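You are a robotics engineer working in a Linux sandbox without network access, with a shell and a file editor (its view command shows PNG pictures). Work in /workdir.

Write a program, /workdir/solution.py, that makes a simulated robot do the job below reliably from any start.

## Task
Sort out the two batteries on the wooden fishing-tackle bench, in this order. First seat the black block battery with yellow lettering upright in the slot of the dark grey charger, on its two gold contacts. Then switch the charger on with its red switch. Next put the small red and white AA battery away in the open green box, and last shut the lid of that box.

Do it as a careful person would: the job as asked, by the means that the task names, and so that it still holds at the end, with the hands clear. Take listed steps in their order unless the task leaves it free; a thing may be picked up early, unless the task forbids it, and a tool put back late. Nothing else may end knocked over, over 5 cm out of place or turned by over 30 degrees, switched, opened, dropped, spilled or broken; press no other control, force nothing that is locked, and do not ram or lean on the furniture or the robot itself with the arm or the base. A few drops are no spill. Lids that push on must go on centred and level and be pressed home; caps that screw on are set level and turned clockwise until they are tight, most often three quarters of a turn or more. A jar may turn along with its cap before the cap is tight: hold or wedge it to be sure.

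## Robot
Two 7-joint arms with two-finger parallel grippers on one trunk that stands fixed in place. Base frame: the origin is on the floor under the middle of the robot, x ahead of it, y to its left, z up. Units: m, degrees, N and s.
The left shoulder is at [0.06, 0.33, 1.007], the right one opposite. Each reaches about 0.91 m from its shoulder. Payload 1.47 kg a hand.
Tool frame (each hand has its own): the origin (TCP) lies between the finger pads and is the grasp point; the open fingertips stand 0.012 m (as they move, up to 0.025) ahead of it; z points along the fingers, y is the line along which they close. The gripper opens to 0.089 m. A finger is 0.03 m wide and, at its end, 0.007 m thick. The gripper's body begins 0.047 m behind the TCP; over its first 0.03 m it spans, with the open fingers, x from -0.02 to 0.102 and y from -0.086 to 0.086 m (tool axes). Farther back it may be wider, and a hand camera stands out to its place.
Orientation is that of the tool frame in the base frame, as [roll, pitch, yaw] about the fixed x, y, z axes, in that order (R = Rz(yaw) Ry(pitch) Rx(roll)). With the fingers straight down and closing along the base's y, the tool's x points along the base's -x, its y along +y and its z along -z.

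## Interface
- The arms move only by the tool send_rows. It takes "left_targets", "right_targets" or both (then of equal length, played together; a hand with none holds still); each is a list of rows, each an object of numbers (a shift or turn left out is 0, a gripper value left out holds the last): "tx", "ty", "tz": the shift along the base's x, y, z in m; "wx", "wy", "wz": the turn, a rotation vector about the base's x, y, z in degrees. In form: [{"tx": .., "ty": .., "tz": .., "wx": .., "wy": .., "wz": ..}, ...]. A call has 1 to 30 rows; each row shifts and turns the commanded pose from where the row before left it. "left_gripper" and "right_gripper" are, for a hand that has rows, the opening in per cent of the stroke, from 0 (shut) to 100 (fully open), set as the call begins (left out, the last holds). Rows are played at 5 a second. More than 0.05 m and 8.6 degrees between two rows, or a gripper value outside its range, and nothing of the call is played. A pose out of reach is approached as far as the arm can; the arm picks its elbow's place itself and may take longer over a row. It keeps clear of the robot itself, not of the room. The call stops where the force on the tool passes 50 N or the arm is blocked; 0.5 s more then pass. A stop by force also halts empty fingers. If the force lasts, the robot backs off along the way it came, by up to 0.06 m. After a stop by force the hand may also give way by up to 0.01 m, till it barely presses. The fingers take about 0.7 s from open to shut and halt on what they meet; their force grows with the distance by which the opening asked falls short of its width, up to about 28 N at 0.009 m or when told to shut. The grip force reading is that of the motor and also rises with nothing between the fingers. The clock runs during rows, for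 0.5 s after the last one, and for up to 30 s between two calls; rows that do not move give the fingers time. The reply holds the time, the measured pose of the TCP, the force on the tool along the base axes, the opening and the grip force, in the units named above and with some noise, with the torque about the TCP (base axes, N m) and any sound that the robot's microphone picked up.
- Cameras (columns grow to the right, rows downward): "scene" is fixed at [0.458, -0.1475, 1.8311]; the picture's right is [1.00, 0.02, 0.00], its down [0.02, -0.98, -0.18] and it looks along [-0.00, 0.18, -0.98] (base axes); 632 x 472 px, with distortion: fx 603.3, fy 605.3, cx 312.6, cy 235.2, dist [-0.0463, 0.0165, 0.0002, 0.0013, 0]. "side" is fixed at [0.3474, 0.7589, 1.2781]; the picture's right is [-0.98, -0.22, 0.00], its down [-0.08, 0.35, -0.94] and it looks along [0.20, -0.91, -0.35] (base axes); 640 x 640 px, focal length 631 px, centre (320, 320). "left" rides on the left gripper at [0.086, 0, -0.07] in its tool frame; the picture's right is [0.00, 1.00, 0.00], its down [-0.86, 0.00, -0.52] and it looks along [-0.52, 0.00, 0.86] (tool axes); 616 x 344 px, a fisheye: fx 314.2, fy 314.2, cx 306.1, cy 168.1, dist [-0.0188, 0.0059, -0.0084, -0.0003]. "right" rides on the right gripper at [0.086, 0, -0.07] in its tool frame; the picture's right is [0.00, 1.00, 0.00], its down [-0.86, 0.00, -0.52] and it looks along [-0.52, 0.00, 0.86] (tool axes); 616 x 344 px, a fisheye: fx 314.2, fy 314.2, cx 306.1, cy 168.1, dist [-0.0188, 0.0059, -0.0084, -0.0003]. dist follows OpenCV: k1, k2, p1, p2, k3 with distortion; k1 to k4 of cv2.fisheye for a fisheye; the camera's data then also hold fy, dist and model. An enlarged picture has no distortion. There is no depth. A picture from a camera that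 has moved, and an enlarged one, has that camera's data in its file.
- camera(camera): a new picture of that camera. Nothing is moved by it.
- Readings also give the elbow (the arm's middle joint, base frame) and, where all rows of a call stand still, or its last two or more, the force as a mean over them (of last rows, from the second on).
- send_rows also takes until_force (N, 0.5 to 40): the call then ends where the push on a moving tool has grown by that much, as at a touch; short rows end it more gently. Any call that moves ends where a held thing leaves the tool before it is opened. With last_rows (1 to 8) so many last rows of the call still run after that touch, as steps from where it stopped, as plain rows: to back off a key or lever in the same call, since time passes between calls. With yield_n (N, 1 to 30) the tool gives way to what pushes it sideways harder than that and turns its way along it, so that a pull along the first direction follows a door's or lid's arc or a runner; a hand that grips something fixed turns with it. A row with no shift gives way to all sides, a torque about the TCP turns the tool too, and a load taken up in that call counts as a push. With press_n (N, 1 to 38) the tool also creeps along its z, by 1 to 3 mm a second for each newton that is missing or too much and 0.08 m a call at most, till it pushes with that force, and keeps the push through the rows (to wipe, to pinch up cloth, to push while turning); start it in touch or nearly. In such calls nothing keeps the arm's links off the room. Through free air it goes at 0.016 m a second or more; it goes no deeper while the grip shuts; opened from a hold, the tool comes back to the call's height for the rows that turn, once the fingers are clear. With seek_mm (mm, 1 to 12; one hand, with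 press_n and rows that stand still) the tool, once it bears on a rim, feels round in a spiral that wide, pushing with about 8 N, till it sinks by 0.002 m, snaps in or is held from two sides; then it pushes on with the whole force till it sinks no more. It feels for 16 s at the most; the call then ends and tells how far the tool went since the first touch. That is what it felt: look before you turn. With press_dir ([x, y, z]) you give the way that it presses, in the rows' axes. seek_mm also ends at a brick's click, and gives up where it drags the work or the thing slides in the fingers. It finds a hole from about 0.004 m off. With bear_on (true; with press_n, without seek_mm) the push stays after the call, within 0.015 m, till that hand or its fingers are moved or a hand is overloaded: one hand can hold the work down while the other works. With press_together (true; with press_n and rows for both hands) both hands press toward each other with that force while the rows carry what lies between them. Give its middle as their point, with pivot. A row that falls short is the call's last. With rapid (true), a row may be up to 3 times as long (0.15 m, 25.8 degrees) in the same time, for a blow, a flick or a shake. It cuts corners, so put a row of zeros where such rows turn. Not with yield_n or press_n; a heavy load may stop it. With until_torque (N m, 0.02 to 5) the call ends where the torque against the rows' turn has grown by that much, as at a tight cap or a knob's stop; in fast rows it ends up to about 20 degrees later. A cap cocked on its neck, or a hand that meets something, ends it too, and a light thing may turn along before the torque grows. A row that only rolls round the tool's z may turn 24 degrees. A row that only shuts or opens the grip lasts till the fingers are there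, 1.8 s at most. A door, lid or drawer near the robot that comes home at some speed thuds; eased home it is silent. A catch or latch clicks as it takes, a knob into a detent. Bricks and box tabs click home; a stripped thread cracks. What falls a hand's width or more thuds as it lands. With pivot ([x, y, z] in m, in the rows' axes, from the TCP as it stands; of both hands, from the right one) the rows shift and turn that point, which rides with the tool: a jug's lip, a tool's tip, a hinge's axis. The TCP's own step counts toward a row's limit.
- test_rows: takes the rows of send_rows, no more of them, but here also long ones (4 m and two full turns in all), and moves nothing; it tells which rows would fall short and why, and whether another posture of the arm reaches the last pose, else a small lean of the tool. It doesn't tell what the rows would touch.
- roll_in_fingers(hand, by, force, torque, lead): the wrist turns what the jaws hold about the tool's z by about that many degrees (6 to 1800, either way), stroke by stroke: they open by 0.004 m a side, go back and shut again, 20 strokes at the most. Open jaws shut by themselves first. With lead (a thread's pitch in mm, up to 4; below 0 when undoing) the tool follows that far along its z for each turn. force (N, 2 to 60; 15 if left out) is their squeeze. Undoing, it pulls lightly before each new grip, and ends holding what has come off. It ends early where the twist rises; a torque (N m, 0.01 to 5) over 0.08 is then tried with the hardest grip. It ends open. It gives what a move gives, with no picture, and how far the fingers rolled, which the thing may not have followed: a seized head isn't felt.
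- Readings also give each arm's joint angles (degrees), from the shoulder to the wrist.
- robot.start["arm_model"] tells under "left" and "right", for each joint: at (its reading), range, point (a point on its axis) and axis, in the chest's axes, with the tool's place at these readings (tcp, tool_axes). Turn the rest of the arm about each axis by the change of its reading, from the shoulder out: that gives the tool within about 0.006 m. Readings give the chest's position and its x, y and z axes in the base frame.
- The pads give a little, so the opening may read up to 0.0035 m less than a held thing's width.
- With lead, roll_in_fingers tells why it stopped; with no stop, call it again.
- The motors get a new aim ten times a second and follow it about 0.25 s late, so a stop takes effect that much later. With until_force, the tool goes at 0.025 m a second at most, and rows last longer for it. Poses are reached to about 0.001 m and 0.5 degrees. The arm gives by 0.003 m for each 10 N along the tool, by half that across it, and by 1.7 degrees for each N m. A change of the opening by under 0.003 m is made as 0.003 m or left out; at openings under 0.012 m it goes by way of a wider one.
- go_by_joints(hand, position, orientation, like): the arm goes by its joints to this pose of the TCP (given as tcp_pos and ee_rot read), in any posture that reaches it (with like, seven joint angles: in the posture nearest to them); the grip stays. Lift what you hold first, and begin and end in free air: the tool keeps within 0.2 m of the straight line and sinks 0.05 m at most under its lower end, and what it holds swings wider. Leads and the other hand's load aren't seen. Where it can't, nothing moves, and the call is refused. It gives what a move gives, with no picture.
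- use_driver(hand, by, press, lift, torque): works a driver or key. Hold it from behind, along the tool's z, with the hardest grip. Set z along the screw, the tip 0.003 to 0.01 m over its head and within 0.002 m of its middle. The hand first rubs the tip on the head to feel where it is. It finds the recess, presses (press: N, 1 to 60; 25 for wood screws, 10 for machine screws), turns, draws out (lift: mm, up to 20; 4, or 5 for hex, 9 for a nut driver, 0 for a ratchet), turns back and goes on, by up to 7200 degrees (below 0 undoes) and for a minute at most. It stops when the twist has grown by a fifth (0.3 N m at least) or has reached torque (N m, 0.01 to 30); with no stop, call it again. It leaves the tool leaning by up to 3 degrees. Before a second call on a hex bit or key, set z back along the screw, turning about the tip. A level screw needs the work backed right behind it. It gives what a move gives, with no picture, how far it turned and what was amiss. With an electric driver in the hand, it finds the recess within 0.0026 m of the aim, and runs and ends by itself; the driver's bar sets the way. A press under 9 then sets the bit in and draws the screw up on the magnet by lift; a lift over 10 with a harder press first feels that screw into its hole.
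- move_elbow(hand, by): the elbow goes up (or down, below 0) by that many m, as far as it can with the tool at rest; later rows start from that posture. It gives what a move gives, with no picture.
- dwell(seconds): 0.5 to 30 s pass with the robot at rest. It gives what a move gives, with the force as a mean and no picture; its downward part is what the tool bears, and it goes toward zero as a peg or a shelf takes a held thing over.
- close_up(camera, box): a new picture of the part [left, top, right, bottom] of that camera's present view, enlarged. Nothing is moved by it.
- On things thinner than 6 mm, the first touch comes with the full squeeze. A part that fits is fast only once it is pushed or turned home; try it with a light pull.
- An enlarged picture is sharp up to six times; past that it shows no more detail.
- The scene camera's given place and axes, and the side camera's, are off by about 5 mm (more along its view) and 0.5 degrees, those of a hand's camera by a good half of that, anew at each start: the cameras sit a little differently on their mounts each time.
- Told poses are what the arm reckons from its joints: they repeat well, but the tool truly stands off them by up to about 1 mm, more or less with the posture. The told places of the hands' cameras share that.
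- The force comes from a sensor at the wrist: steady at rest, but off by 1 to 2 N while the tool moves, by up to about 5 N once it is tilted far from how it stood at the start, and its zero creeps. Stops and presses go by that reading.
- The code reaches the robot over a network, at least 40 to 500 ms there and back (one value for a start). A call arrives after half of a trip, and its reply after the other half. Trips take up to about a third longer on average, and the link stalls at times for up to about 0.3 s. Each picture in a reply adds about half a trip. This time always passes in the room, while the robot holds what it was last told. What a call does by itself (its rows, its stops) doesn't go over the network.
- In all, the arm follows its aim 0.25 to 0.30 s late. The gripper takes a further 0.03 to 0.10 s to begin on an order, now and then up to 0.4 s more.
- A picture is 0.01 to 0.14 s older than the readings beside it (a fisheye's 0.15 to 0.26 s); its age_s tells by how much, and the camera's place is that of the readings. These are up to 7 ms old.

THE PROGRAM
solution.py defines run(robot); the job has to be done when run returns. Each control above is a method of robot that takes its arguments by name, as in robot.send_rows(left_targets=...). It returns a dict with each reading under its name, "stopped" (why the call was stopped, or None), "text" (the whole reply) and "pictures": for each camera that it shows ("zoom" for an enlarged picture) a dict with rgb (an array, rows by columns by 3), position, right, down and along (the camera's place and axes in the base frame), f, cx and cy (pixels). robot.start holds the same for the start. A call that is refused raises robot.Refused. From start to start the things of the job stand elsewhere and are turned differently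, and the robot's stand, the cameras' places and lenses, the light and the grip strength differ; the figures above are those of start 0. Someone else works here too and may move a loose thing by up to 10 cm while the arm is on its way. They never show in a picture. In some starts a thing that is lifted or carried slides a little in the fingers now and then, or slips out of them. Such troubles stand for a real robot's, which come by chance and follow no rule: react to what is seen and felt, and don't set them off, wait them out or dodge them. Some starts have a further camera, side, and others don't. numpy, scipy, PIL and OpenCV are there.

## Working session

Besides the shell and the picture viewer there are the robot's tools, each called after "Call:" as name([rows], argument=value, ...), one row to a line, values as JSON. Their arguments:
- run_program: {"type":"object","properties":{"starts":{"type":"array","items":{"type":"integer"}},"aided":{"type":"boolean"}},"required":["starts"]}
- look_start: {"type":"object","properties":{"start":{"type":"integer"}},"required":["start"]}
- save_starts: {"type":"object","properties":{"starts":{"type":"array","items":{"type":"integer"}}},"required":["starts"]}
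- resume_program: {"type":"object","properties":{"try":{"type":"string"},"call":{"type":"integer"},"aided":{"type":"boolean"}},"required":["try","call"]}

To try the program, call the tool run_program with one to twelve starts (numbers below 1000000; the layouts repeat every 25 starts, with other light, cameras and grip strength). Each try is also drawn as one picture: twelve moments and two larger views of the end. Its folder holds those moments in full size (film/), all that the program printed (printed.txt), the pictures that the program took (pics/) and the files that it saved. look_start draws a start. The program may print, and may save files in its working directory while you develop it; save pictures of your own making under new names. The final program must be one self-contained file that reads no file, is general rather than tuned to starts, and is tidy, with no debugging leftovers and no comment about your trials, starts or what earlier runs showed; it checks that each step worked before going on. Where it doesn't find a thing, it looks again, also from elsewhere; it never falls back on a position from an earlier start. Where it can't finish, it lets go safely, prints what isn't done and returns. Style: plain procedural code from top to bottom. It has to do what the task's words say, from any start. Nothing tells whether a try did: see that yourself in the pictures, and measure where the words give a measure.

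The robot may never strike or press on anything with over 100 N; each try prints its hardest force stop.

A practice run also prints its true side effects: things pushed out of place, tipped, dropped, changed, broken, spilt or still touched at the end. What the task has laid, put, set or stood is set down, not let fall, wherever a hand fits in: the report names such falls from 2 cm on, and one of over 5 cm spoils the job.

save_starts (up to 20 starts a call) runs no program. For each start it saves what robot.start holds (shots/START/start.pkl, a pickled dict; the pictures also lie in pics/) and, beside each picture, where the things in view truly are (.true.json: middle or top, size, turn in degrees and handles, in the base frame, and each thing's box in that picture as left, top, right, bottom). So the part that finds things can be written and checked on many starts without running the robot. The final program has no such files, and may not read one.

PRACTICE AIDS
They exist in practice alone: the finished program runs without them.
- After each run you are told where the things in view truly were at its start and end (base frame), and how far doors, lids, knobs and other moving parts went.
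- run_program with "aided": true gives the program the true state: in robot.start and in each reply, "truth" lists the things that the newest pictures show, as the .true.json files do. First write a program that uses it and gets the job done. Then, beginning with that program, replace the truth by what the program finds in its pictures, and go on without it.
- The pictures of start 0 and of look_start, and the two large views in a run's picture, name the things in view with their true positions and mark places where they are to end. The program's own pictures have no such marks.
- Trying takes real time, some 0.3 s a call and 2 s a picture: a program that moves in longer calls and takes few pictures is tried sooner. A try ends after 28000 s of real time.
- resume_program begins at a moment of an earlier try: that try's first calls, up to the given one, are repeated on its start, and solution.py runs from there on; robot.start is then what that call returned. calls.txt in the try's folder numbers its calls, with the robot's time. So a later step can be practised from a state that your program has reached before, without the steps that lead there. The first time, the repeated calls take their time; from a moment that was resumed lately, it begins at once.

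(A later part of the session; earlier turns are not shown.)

View /workdir/pics/m.png

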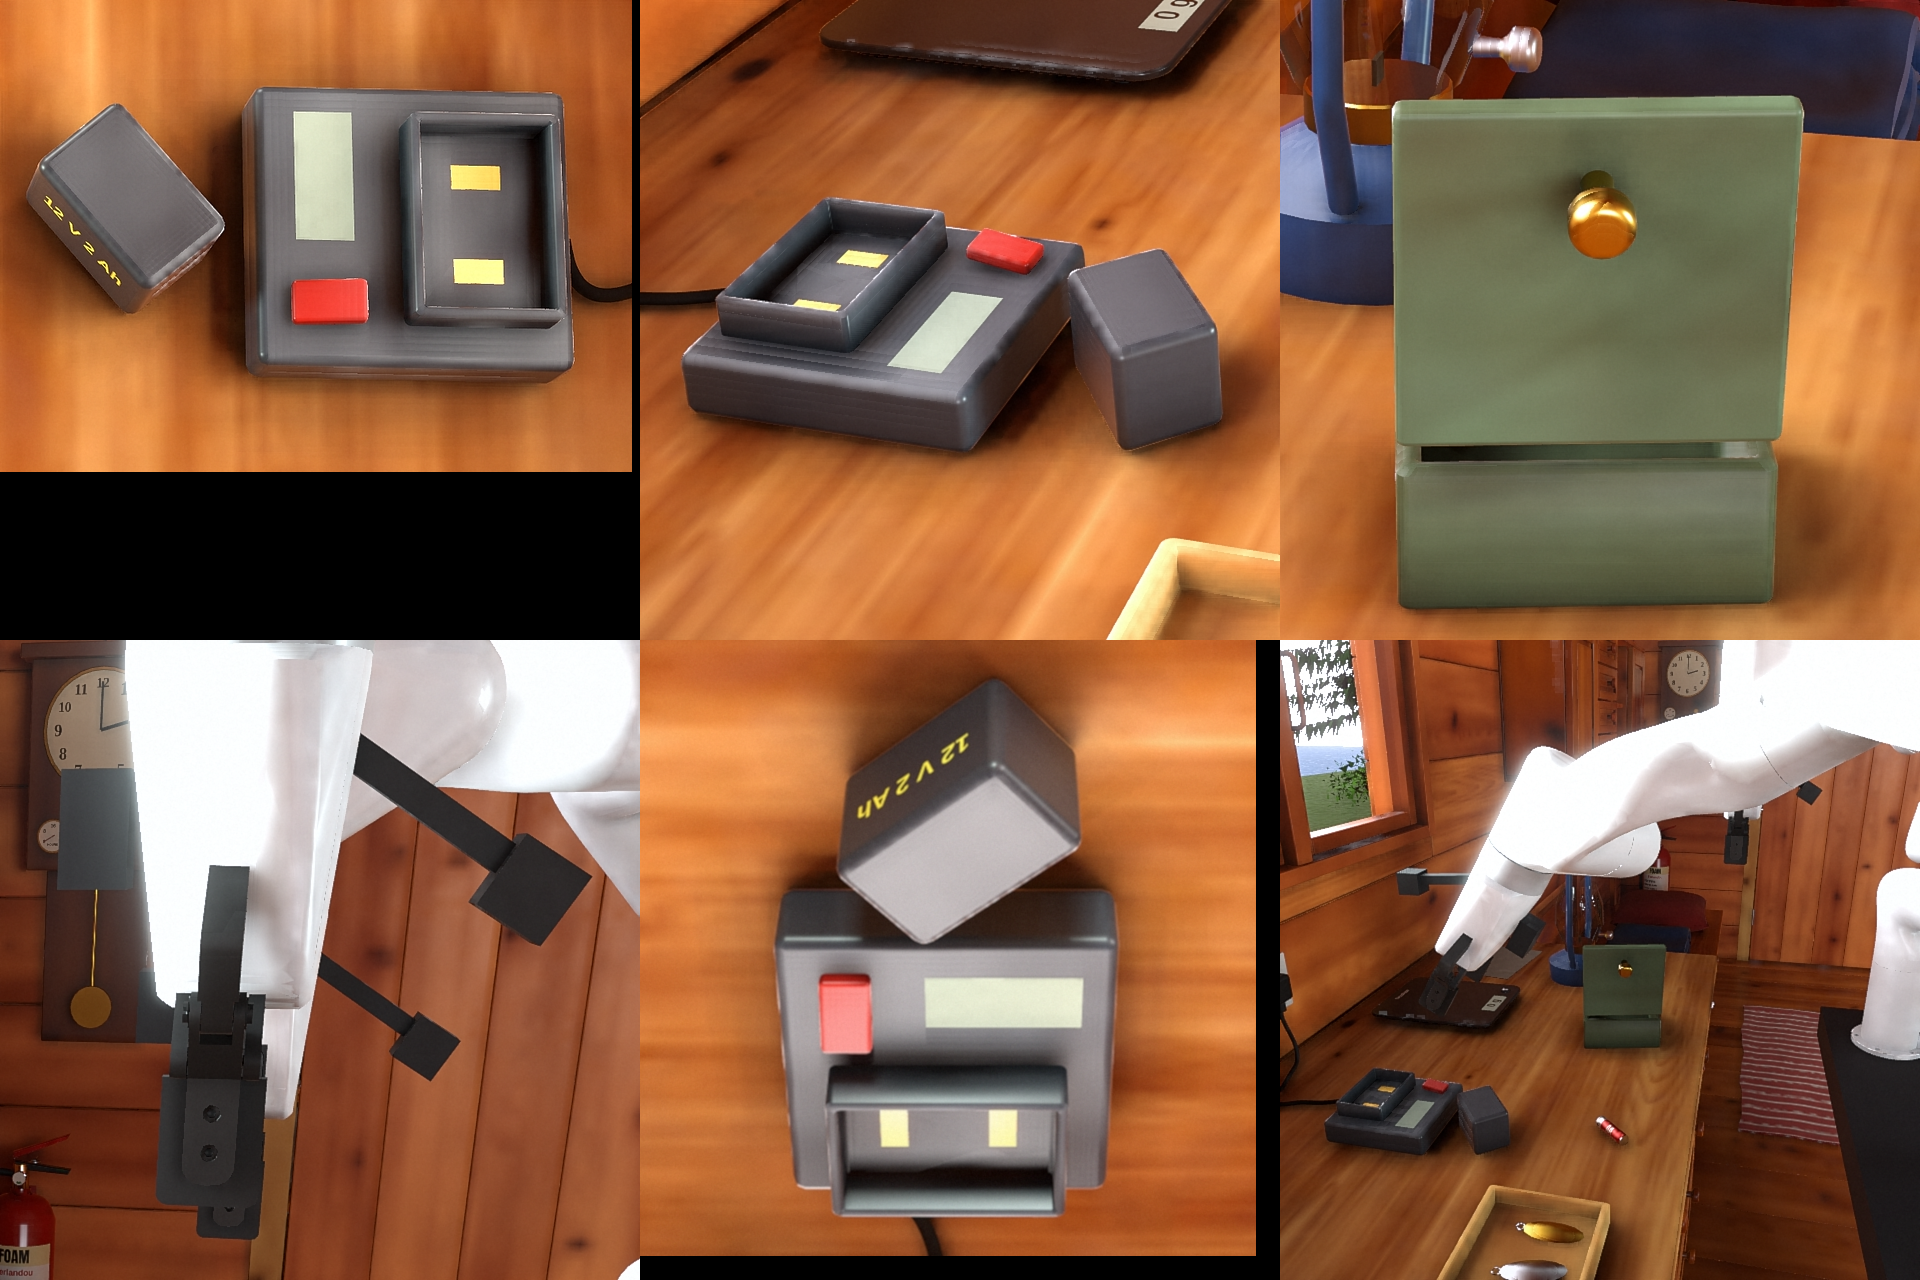

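```bash
cd /workdir; cat > xlib.py <<'E'
import numpy as np, cv2, pickle
from scipy.spatial.transform import Rotation as Rot
S={}
def upd(r):
    if 'left_tcp_pos' in r: S['r']=r
    return r
def pose(h):
    r=S['r']; return np.array(r[h+'_tcp_pos']),Rot.from_euler('xyz',r[h+'_ee_rot'],degrees=True).as_matrix()
def ori(yaw,tilt=0,roll=0):
    return (Rot.from_euler('z',yaw,degrees=True)*Rot.from_euler('y',-tilt,degrees=True)*Rot.from_euler('x',180+roll,degrees=True)).as_matrix()
def move(robot,h,p,R=None,step=0.03,grip=None,still=0,**kw):
    p0,R0=pose(h); d=np.array(p)-p0
    w=np.zeros(3) if R is None else Rot.from_matrix(R@R0.T).as_rotvec(degrees=True)
    n=int(max(1,np.ceil(np.linalg.norm(d)/step),np.ceil(np.linalg.norm(w)/7)))
    rows=[dict(zip(['tx','ty','tz','wx','wy','wz'],map(float,np.r_[d,w]/n)))]*n+[dict(tx=0.)]*still
    for i in range(0,len(rows),30):
        a={h+'_targets':rows[i:i+30]}
        if grip is not None: a[h+'_gripper']=grip
        r=upd(robot.send_rows(**a,**kw))
        if r['stopped']: break
    return r
def grip(robot,h,g):
    return upd(robot.send_rows(**{h+'_targets':[dict(tx=0.)]*4,h+'_gripper':g}))
def joints(robot,h,p,R,like=None):
    k={} if like is None else dict(like=like)
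    return upd(robot.go_by_joints(hand=h,position=list(map(float,p)),orientation=list(Rot.from_matrix(R).as_euler('xyz',degrees=True)),**k))
def show(tag,h):
    r=S['r']; std={'stopped','text','clock','chest position','chest axes','truth','pictures'}
    print(tag,r[h+'_tcp_pos'],r[h+'_ee_rot'],'F',r[h+'_contact_force'],'w',r[h+'_width'],r[h+'_grip_force'],r['stopped'],{k:v for k,v in r.items() if k not in std and not k.startswith(('left','right'))},[l for l in r['text'].split('\n') if not l.startswith(('left','right','chest','clock'))])
def zoom_at(robot,name,cam,P,rad):
    c=robot.start['pictures'][cam]
    if cam in('left','right'):
        p,R=pose(cam); q=R.T@(np.array(P)-p)-[0.086,0,-0.07]
        q=np.array([q[1],-0.856*q[0]-0.517*q[2],-0.517*q[0]+0.856*q[2]])
        rr=np.hypot(q[0],q[1]); th=np.arctan2(rr,q[2]); u=c['cx']+c['f']*th*q[0]/rr; v=c['cy']+c['f']*th*q[1]/rr; s=c['f']*rad/np.linalg.norm(q)
    else:
        q=np.array([c['right'],c['down'],c['along']])@(np.array(P)-c['position']); u=c['cx']+c['f']*q[0]/q[2]; v=c['cy']+c['f']*q[1]/q[2]; s=c['f']*rad/q[2]
    H,W=c['rgb'].shape[:2]
    r=robot.close_up(camera=cam,box=[int(max(0,u-s)),int(max(0,v-s)),int(min(W,u+s)),int(min(H,v+s))])
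    z=r['pictures']['zoom']; pickle.dump((z,pose('left'),pose('right'),r.get('truth')),open(name+'.pkl','wb')); cv2.imwrite(name+'.png',z['rgb'][:,:,::-1]); return r
def truth(robot,names):
    t=robot.camera(camera='scene')['truth']+robot.camera(camera='side')['truth']
    for n in names: print('  T',next((x for x in t if x['name']==n),None))
E
cat xlib.py > solution.py; cat >> solution.py <<'E'
def run(robot):
    upd(robot.start); h='left'
    P=np.array([0.50,0.16,1.10])
    joints(robot,h,P,ori(15)); 
    zoom_at(robot,'g0','side',P+[0,0,0.11],0.2)
    move(robot,h,P,ori(105),still=2)
    zoom_at(robot,'g1','side',P+[0,0,0.08],0.13)
    grip(robot,h,35); show('35',h); zoom_at(robot,'g2','side',P+[0,0,0.08],0.13)
    grip(robot,h,0); show('0',h); zoom_at(robot,'g3','side',P+[0,0,0.08],0.13)
    grip(robot,h,100)
    B=np.array([0.626,0.155,0.844]); R=ori(40,30)
    move(robot,h,B+[0,0,0.1],R,still=2); zoom_at(robot,'b0',h,B,0.09)
    move(robot,h,B,R,step=0.02,still=2); show('at',h); zoom_at(robot,'b1',h,B,0.07)
    grip(robot,h,0); show('grip',h)
    move(robot,h,B+[0,0,0.07],still=3); show('lift',h); zoom_at(robot,'b2',h,pose(h)[0],0.07)
    C=np.array([0.77,0.15,0.876]); R=ori(0,30)
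    move(robot,h,C+[-0.04,0,0.04],R,still=2); zoom_at(robot,'b3',h,C,0.08)
    move(robot,h,C+[0,0,0.03],R,still=3); show('over',h); zoom_at(robot,'b4',h,C,0.07)
    move(robot,h,C+[0,0,-0.008],R,step=0.003,until_force=6); show('down',h)
    zoom_at(robot,'b5','side',C,0.09)
    move(robot,h,pose(h)[0]+[0,0,-0.008],step=0.002,until_force=12); show('press',h)
    grip(robot,h,100); show('open',h)
    move(robot,h,C+[-0.04,0,0.08],R,still=2); zoom_at(robot,'b6',h,C-[0.02,0,0.04],0.1)
    truth(robot,['sounder battery'])
    grip(robot,h,0)
    R=Rot.from_euler('y',-25,degrees=True).as_matrix()@ori(90)
    W=np.array([0.718,0.115,0.84])-R@np.array([0,0,0.025])+[0.005,0,0.003]
    move(robot,h,W+[0,0,0.07],R); move(robot,h,W+[0,0,0.012],R,still=3); show('oversw',h); zoom_at(robot,'s0','side',W,0.07)
    for i in range(22):
        move(robot,h,pose(h)[0]+[0,0,-0.001],still=2); show('sw',h)
        if S['r'][h+'_contact_force'][2]>22: break
    zoom_at(robot,'s1','side',W,0.07)
    move(robot,h,W+[0,0,0.08],R); move(robot,h,C+[-0.04,0,0.08],ori(0,30),grip=100,still=2); zoom_at(robot,'b7',h,C-[0.02,0,0.04],0.1)
    truth(robot,['battery charger switch'])
    move(robot,h,[0.45,0.3,1.1],ori(0))
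    h='right'
    piv=np.array([0.501,-0.098,0.858]); f=np.array([np.sin(np.radians(14)),-np.cos(np.radians(14)),0]); up=np.array([0,0,1.])
    R=ori(14+90); grip(robot,h,50)
    def pt(a,r=0.105,off=0.004): 
        a=np.radians(a); return piv+r*(np.cos(a)*f+np.sin(a)*up)+off*(-np.sin(a)*f+np.cos(a)*up)
    tip=lambda p:p+[0,0,0.022]-f*0.015
    joints(robot,h,tip(pt(110))+[0,0,0.08],R)
    move(robot,h,tip(pt(110)),R,still=3); show('behind',h)
    for a in list(range(104,70,-4))+list(range(70,-1,-10)):
        move(robot,h,tip(pt(a)),R,step=0.005,still=2,until_force=15); show(f'a{a}',h); 
        t=robot.camera(camera='side')['truth']; print('     ',[(x.get('now'),x['centre']) for x in t if 'lure box' in x['name']])
    move(robot,h,pose(h)[0]+[0,0,-0.02],step=0.002,until_force=10); show('home',h)
    move(robot,h,pose(h)[0]+[0,0,0.1])
E
```

```text
(no output)
```

Call:
run_program(starts=[0], aided=true)

```text
start 0: the program ran to its end; ended at 126 s after 100 calls; force stops 0; side effects: none; picture: runs/004_start0/film.png
truly, at the start (base frame, m): sounder battery middle [0.626, 0.155, 0.825], turned -50.0 degrees; battery charger bay top [0.77, 0.15, 0.832], turned -90.0 degrees; battery charger switch middle [0.708, 0.115, 0.835], turned to -10.0 degrees (shut -10.0, open 10.0); aa battery middle [0.473, 0.119, 0.807], turned 138.0 degrees; lure box middle [0.516, -0.158, 0.825], turned 14.0 degrees; lure box lid middle [0.498, -0.089, 0.92], turned to 100.0 degrees (shut 0.0, open 100.0); oil lantern middle [0.64, -0.38, 0.977], turned -90.0 degrees; oil lantern globe middle [0.638, -0.38, 0.929], slid to -0.0 (shut 0.0, open 0.04); oil lantern wick dial middle [0.571, -0.38, 0.832], turned to 0.0 degrees (shut 0.0, open 90.0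); spoon lure middle [0.495, 0.297, 0.811], turned -90.0 degrees; spoon lure middle [0.499, 0.346, 0.811], turned -77.0 degrees
truly, at the end (base frame, m): sounder battery middle [0.595, 0.165, 0.825], turned -50.0 degrees; battery charger bay top [0.77, 0.137, 0.832], turned -93.0 degrees; battery charger switch middle [0.706, 0.104, 0.835], turned to 10.0 degrees (shut -10.0, open 10.0); aa battery middle [0.473, 0.119, 0.807], turned 138.0 degrees; lure box middle [0.516, -0.158, 0.825], turned 14.0 degrees; lure box lid middle [0.516, -0.159, 0.857], turned to -0.0 degrees (shut 0.0, open 100.0); oil lantern middle [0.64, -0.38, 0.977], turned -90.0 degrees; oil lantern globe middle [0.638, -0.38, 0.929], slid to -0.0 (shut 0.0, open 0.04); oil lantern wick dial middle [0.571, -0.38, 0.832], turned to 0.0 degrees (shut 0.0, open 90.0); kitchen scale tare button middle [0.744, -0.235, 0.819], slid to -0.0 (shut 0.0, open 0.002); spoon lure middle [0.495, 0.297, 0.811], turned -90.0 degrees; spoon lure middle [0.499, 0.346, 0.811], turned -77.0 degrees; wobbler lure middle [0.513, 0.395, 0.816], turned -86.0 degrees; lure tray middle [0.51, 0.38, 0.812], turned -90.0 degrees; wobbler lure middle [0.503, 0.437, 0.816], turned -79.0 degrees; wobbler lure middle [0.504, 0.475, 0.816], turned -85.0 degrees
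truly, parts that move: battery charger switch turns from -10 (shut) to 10 (open) degrees: -10 at the start, -10 to 10 on the way, 10 at the end; lure box lid turns from 0 (shut) to 100 (open) degrees: 100 at the start, -0 to 100 on the way, -0 at the end; oil lantern globe slides from 0 (shut) to 40 (open) mm: -0 at the start, -0 to -0 on the way, -0 at the end; oil lantern wick dial turns from 0 (shut) to 90 (open) degrees: 0 at the start, 0 to 0 on the way, 0 at the end; tackle bench sixth drawer slides from 0 (shut) to 394 (open) mm: 0 at the start, 0 to 0 on the way, 0 at the end; dynamo lamp crank turns from 0 (shut) to 360 (open) degrees: 0 at the start, 0 to 0 on the way, 0 at the end; dynamo lamp switch turns from -10 (shut) to 10 (open) degrees: -10 at the start, -10 to -10 on the way, -10 at the end; kitchen scale tare button slides from 0 (shut) to 2 (open) mm: -0 at the start, -0 to -0 on the way, -0 at the end
445 0.1 None {} []
      [(None, [0.516, -0.158, 0.825]), (83.8, [0.503, -0.106, 0.921])]
a80 [0.5004, -0.0969, 0.9841] [179.9, 0.1, 104.1] F [-0.2, 0.0, 0.1] w 0.0445 0.0 None {} []
      [(None, [0.516, -0.158, 0.825]), (80.3, [0.504, -0.109, 0.92])]
a76 [0.5029, -0.1045, 0.9827] [179.9, 0.1, 104.1] F [-0.2, 0.1, 0.2] w 0.0445 0.0 None {} []
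      [(None, [0.516, -0.158, 0.825]), (75.9, [0.505, -0.114, 0.919])]
a72 [0.5041, -0.111, 0.9816] [179.8, -0.4, 103.7] F [-0.2, 0.1, 0.3] w 0.0445 0.0 None {} []
      [(None, [0.516, -0.158, 0.825]), (72.1, [0.506, -0.118, 0.918])]
a70 [0.5051, -0.1149, 0.9795] [-179.6, 0.0, 104.2] F [0.0, 0.2, 0.3] w 0.0445 0.0 None {} []
      [(None, [0.516, -0.158, 0.825]), (69.3, [0.506, -0.121, 0.917])]
a60 [0.5092, -0.1309, 0.9733] [179.9, 0.1, 103.7] F [-0.2, 0.2, 0.2] w 0.0445 0.0 None {} []
      [(None, [0.516, -0.158, 0.825]), (8.0, [0.516, -0.159, 0.865])]
a50 [0.5131, -0.1459, 0.9625] [180.0, 0.1, 104.3] F [-0.1, 0.1, 0.2] w 0.0445 0.1 None {'heard': 'thud'} ['heard: thud']
      [(None, [0.516, -0.158, 0.825]), (-0.0, [0.516, -0.159, 0.857])]
a40 [0.5165, -0.1596, 0.9505] [180.0, 0.1, 103.8] F [-0.1, 0.1, 0.3] w 0.0445 0.2 None {} []
      [(None, [0.516, -0.158, 0.825]), (-0.0, [0.516, -0.159, 0.857])]
a30 [0.5181, -0.1697, 0.9367] [180.0, 0.1, 103.8] F [-0.1, 0.1, 0.1] w 0.0445 0.0 None {} []
      [(None, [0.516, -0.158, 0.825]), (-0.0, [0.516, -0.159, 0.857])]
a20 [0.5215, -0.1774, 0.919] [179.9, -0.4, 104.3] F [-0.2, 0.1, 0.3] w 0.0445 0.1 None {} []
      [(None, [0.516, -0.158, 0.825]), (-0.0, [0.516, -0.159, 0.857])]
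a10 [0.5223, -0.1829, 0.9022] [-179.9, 0.1, 103.9] F [0.0, 0.1, 0.3] w 0.0445 0.0 None {} []
      [(None, [0.516, -0.158, 0.825]), (-0.0, [0.516, -0.159, 0.857])]
a0 [0.5227, -0.1851, 0.8844] [-180.0, 0.1, 103.9] F [-0.2, 0.3, 0.7] w 0.0445 0.2 None {} []
      [(None, [0.516, -0.158, 0.825]), (-0.0, [0.516, -0.159, 0.857])]
home [0.523, -0.1852, 0.8844] [-179.9, 0.1, 103.9] F [-0.7, -0.3, 1.4] w 0.0439 0.1 stopped in row 5 (right hand): the force on the tool changed by as much as was asked; the commanded pose now lies on the row's line, as far along as the tool got {'stopped in row 5 (right hand)': "the force on the tool changed by as much as was asked; the commanded pose now lies on the row's line, as far along as the tool got"} ["stopped in row 5 (right hand): the force on the tool changed by as much as was asked; the commanded pose now lies on the row's line, as far along as the tool got"]
```

```bash
cd /workdir; cut -c1-210 runs/004_start0/printed.txt | head -50; cat > mont.py <<'E'
import sys
from PIL import Image,ImageDraw
def mont(files,out='pics/m.png',cols=4,sz=480):
    rows=(len(files)+cols-1)//cols
    ims=[Image.open(f).convert('RGB') for f in files]
    ims=[m.resize((int(m.width*sz/max(m.size)),int(m.height*sz/max(m.size))),Image.LANCZOS) for m in ims]
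    hh=max(m.height for m in ims)
    W=Image.new('RGB',(sz*cols,hh*rows))
    for i,(m,f) in enumerate(zip(ims,files)):
        ImageDraw.Draw(m).text((2,2),'/'.join(f.split('/')[-3:]),fill=(0,255,255)); W.paste(m,(sz*(i%cols),hh*(i//cols)))
    W.save(out)
if __name__=='__main__': mont(sys.argv[3:],cols=int(sys.argv[1]),sz=int(sys.argv[2]))
E
python mont.py 4 440 runs/004_start0/{b0,b1,b2,b3,b4,b5,b6,s0,s1,b7}.png
```

```text
35 [0.4999, 0.1604, 1.1002] [179.9, -0.1, 104.9] F [0.0, 0.0, 0.0] w 0.0316 0.0 None {} []
0 [0.4999, 0.1604, 1.1003] [179.9, -0.1, 104.9] F [-0.1, -0.1, 0.1] w 0.0 22.5 None {} []
at [0.6301, 0.1556, 0.8589] [-179.8, -30.2, 40.0] F [-1.8, 3.2, 21.6] w 0.0867 0.1 None {} []
grip [0.6277, 0.1545, 0.8486] [179.1, -30.1, 40.3] F [-1.0, -0.1, 6.8] w 0.034 17.1 None {} []
lift [0.6245, 0.1555, 0.8939] [179.7, -30.1, 40.1] F [0.0, -0.2, 0.4] w 0.034 17.2 stopped in row 3 (left hand): the held thing left the tool; the commanded pose is now the measured one {'stopped in row 3 (left
over [0.77, 0.1496, 0.9059] [-180.0, -29.9, -0.1] F [0.1, -0.1, 0.0] w 0.0343 16.1 None {} []
down [0.7699, 0.1495, 0.8689] [180.0, -29.9, 0.4] F [-0.2, 0.0, 0.3] w 0.0347 16.1 None {} []
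press [0.7703, 0.1495, 0.8607] [180.0, -29.9, 0.4] F [-0.1, -0.3, 1.0] w 0.0347 16.1 None {} []
open [0.7701, 0.1502, 0.8606] [-179.9, -29.9, 0.4] F [0.1, 1.1, -0.1] w 0.0884 0.1 None {} []
  T {'name': 'sounder battery', 'centre': [0.595, 0.165, 0.825], 'size': [0.07, 0.045, 0.05], 'yaw': -50.0, 'tilt': 0, 'foot_top_z': [0.8, 0.85]}
oversw [0.7119, 0.1157, 0.8783] [155.0, -0.1, 89.8] F [0.1, 0.2, 0.3] w 0.0 23.0 None {} []
sw [0.712, 0.1156, 0.8774] [155.0, -0.1, 89.8] F [0.2, 0.0, 0.1] w 0.0 22.4 None {} []
sw [0.7119, 0.1157, 0.8766] [155.0, -0.1, 89.8] F [0.1, -0.2, 0.1] w 0.0 22.7 None {} []
sw [0.7119, 0.1155, 0.8755] [155.0, -0.1, 89.8] F [0.1, 0.1, 0.2] w 0.0 22.3 None {} []
sw [0.7119, 0.1155, 0.8743] [155.0, -0.1, 89.8] F [0.2, 0.0, 0.3] w 0.0 22.5 None {} []
sw [0.7119, 0.1156, 0.8735] [155.0, -0.1, 89.8] F [0.1, 0.0, 0.3] w 0.0 22.4 None {} []
sw [0.7118, 0.1155, 0.8725] [155.0, -0.1, 89.8] F [0.1, -0.1, 0.3] w 0.0 22.0 None {} []
sw [0.7117, 0.1154, 0.8716] [155.0, -0.1, 89.8] F [0.0, 0.0, 0.0] w 0.0 22.8 None {} []
sw [0.7117, 0.1154, 0.8704] [155.0, -0.1, 89.8] F [0.0, 0.0, 0.0] w 0.0 22.5 None {} []
sw [0.7118, 0.1155, 0.8693] [155.0, -0.1, 89.8] F [0.0, 0.0, 0.2] w 0.0 22.7 None {} []
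sw [0.7118, 0.1153, 0.8684] [155.0, -0.1, 89.8] F [0.2, 0.2, 0.4] w 0.0 22.4 None {} []
sw [0.7119, 0.1154, 0.8676] [155.0, -0.1, 89.8] F [0.4, 0.2, 0.5] w 0.0 22.9 None {} []
sw [0.7119, 0.1153, 0.8662] [155.0, -0.1, 89.8] F [0.3, 0.3, 0.0] w 0.0 22.4 None {} []
sw [0.7118, 0.1155, 0.8653] [155.0, -0.1, 89.8] F [0.1, 0.2, 0.1] w 0.0 22.0 None {} []
sw [0.712, 0.1154, 0.8648] [155.0, -0.1, 89.8] F [-0.1, 0.4, 1.9] w 0.0 22.3 None {} []
sw [0.712, 0.1155, 0.8648] [154.9, -0.1, 89.8] F [-0.2, 0.3, 3.4] w 0.0 22.0 None {} []
sw [0.712, 0.1155, 0.8647] [154.9, -0.1, 89.8] F [-0.8, 0.4, 3.6] w 0.0 22.5 None {} []
sw [0.7121, 0.1154, 0.8626] [155.0, -0.1, 89.8] F [0.3, 0.1, 0.6] w 0.0 22.4 None {} []
sw [0.7116, 0.1157, 0.8611] [155.0, -0.1, 89.8] F [-0.1, 0.2, 2.2] w 0.0 22.1 None {'heard': 'click'} ['heard: click']
sw [0.7116, 0.1157, 0.8609] [154.9, -0.1, 89.8] F [-0.6, 0.6, 3.7] w 0.0 22.5 None {} []
sw [0.7116, 0.1157, 0.8608] [154.9, -0.1, 89.8] F [-1.5, 0.8, 5.0] w 0.0 21.9 None {} []
sw [0.7117, 0.1156, 0.8607] [154.9, 0.0, 89.8] F [-1.8, 0.8, 6.1] w 0.0 22.3 None {} []
sw [0.7117, 0.1156, 0.8607] [154.9, 0.0, 89.8] F [-1.9, 0.8, 6.2] w 0.0 22.5 None {} []
  T {'name': 'battery charger switch', 'centre': [0.706, 0.104, 0.835], 'handles': [[0.716, 0.104, 0.837]], 'moves': 'turns', 'axis': [0.04, 1.0, 0.0], 'pivot': [0.706, 0.104, 0.835], 'now': 10.0, 'shut_open': 
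behind [0.4878, -0.0454, 0.9772] [179.9, 0.1, 104.0] F [-0.1, 0.0, 0.4] w 0.0445 0.1 None {} []
a104 [0.4905, -0.0552, 0.9808] [-179.6, 0.0, 104.0] F [-0.1, 0.0, 0.1] w 0.0445 0.0 None {} []
      [(None, [0.516, -0.158, 0.825]), (100.0, [0.498, -0.089, 0.92])]
a100 [0.4916, -0.0616, 0.9826] [179.8, -0.4, 104.0] F [-0.1, 0.1, 0.2] w 0.0445 0.2 None {} []
      [(None, [0.516, -0.158, 0.825]), (98.9, [0.498, -0.09, 0.921])]
a96 [0.4936, -0.069, 0.984] [179.9, 0.1, 104.0] F [-0.2, 0.1, 0.1] w 0.0445 0.0 None {} []
      [(None, [0.516, -0.158, 0.825]), (95.3, [0.499, -0.094, 0.921])]
a92 [0.4957, -0.0765, 0.9851] [179.9, 0.1, 104.0] F [-0.1, 0.0, 0.2] w 0.0445 0.0 None {} []
      [(None, [0.516, -0.158, 0.825]), (91.7, [0.5, -0.097, 0.921])]
a88 [0.4978, -0.0826, 0.985] [-179.6, 0.0, 104.1] F [-0.1, -0.1, 0.2] w 0.0445 0.0 None {} []
      [(None, [0.516, -0.158, 0.825]), (88.3, [0.501, -0.101, 0.921])]
a84 [0.4989, -0.0906, 0.9849] [179.9, 0.1, 104.1] F [-0.1, 0.2, 0.1] w 0.0445 0.1 None {} []
      [(None, [0.516, -0.158, 0.825]), (83.8, [0.503, -0.106, 0.921])]
a80 [0.5004, -0.0969, 0.9841] [179.9, 0.1, 104.1] F [-0.2, 0.0, 0.1] w 0.0445 0.0 None {} []
      [(None, [0.516, -0.158, 0.825]), (80.3, [0.504, -0.109, 0.92])]
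a76 [0.5029, -0.1045, 0.9827] [179.9, 0.1, 104.1] F [-0.2, 0.1, 0.2] w 0.0445 0.0 None {} []
```

View /workdir/pics/m.png

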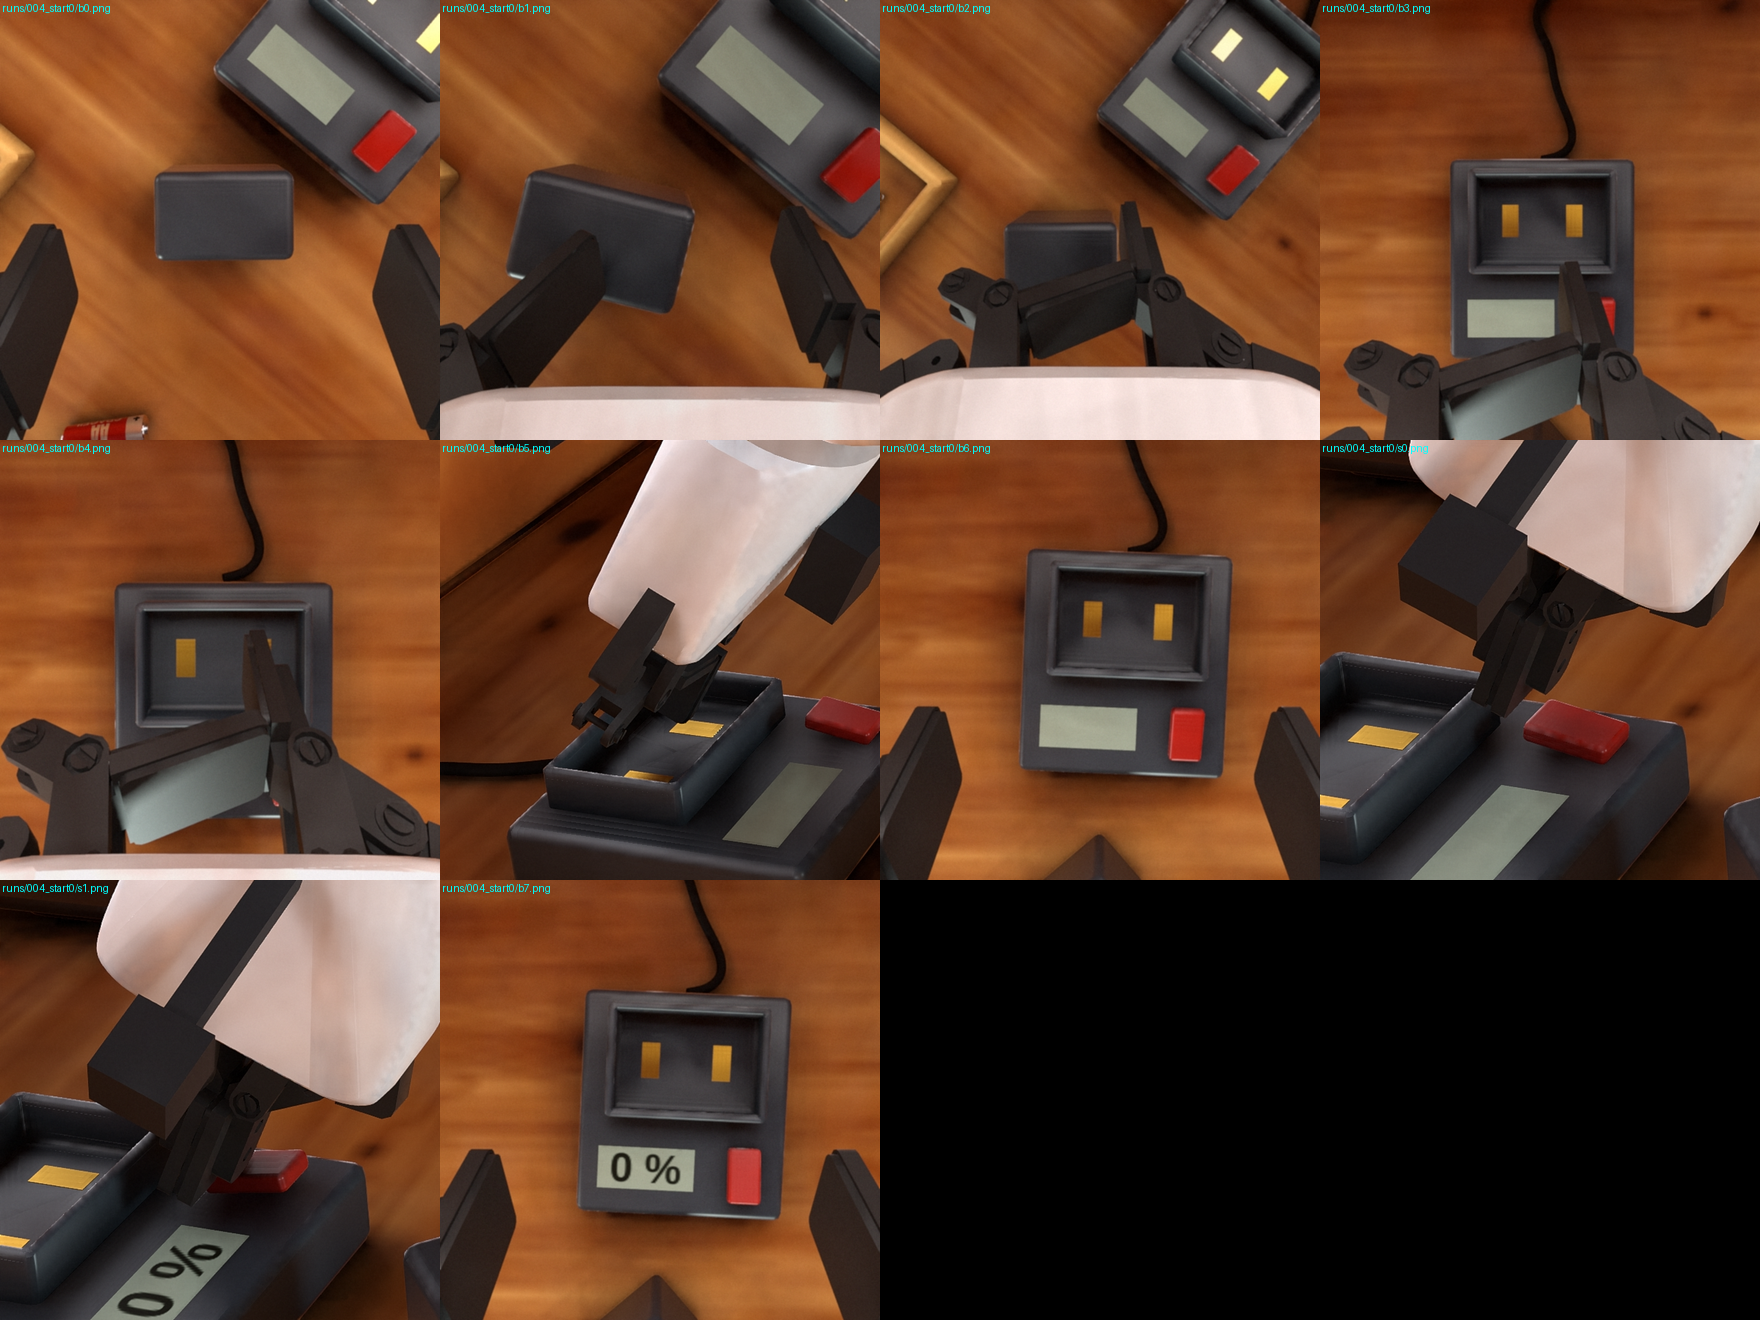

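```bash
cd /workdir; cat > ortho.py <<'E'
import numpy as np,cv2,pickle
def project(c,P):
    q=(np.asarray(P)-c['position'])@np.array([c['right'],c['down'],c['along']]).T
    x,y=q[...,0]/q[...,2],q[...,1]/q[...,2]
    return np.stack([c['cx']+c['f']*x,c['cy']+c['f']*y],-1)
def ortho(c,O,a,b,ra,rb,res,grid=0.01):
    A,B=np.meshgrid(np.arange(*ra,res),np.arange(*rb,res))
    uv=project(c,O+A[...,None]*a+B[...,None]*b).astype(np.float32)
    im=cv2.remap(c['rgb'],uv[...,0],uv[...,1],cv2.INTER_LINEAR)
    im=(255*(im/255.)**0.6).astype(np.uint8); o=im.copy()
    for k in range(int(np.ceil(ra[0]/grid)),int(ra[1]/grid)+1):
        u=int(round((k*grid-ra[0])/res)); cv2.line(o,(u,0),(u,im.shape[0]),(0,255,255),1)
        if k%2==0: cv2.putText(im,str(int(round(k*grid*1000))),(u+1,10),0,0.35,(0,255,0)); cv2.putText(o,str(int(round(k*grid*1000))),(u+1,10),0,0.35,(0,255,0))
    for k in range(int(np.ceil(rb[0]/grid)),int(rb[1]/grid)+1):
        v=int(round((k*grid-rb[0])/res)); cv2.line(o,(0,v),(im.shape[1],v),(0,255,255),1)
        if k%2==0: cv2.putText(im,str(int(round(k*grid*1000))),(0,v-1),0,0.35,(0,255,0)); cv2.putText(o,str(int(round(k*grid*1000))),(0,v-1),0,0.35,(0,255,0))
    return cv2.addWeighted(im,0.75,o,0.25,0)
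if __name__=='__main__':
    d='runs/004_start0/'
    z,(p,R),_,_=pickle.load(open(d+'g0.pkl','rb')); a=ortho(z,p,R[:,0],R[:,2],(-0.2,0.13),(-0.32,0.04),0.0005)
    L=[a]
    for n in ['g1','g2','g3']:
        z,(p,R),_,_=pickle.load(open(d+n+'.pkl','rb')); L.append(ortho(z,p,R[:,1],R[:,2],(-0.1,0.1),(-0.32,0.04),0.0005))
    cv2.imwrite('pics/m.png',np.hstack(L)[:,:,::-1])
    z,_,_,_=pickle.load(open(d+'b3.pkl','rb'))
    import json
    from PIL import Image
    L=[]
    for n in ['001','005']:
        c=json.load(open(f'runs/003_start0/pics/{n}_zoom.json')); c['rgb']=np.array(Image.open(f'runs/003_start0/pics/{n}_zoom.png').convert('RGB'))
        L.append(ortho(c,np.array([0.77,0.15,0.832]),np.array([1,0,0]),np.array([0,-1,0]),(-0.11,0.06),(-0.08,0.08),0.00025))
    cv2.imwrite('pics/m2.png',np.hstack(L)[:,:,::-1])
E
python ortho.py
```

```text
(no output)
```

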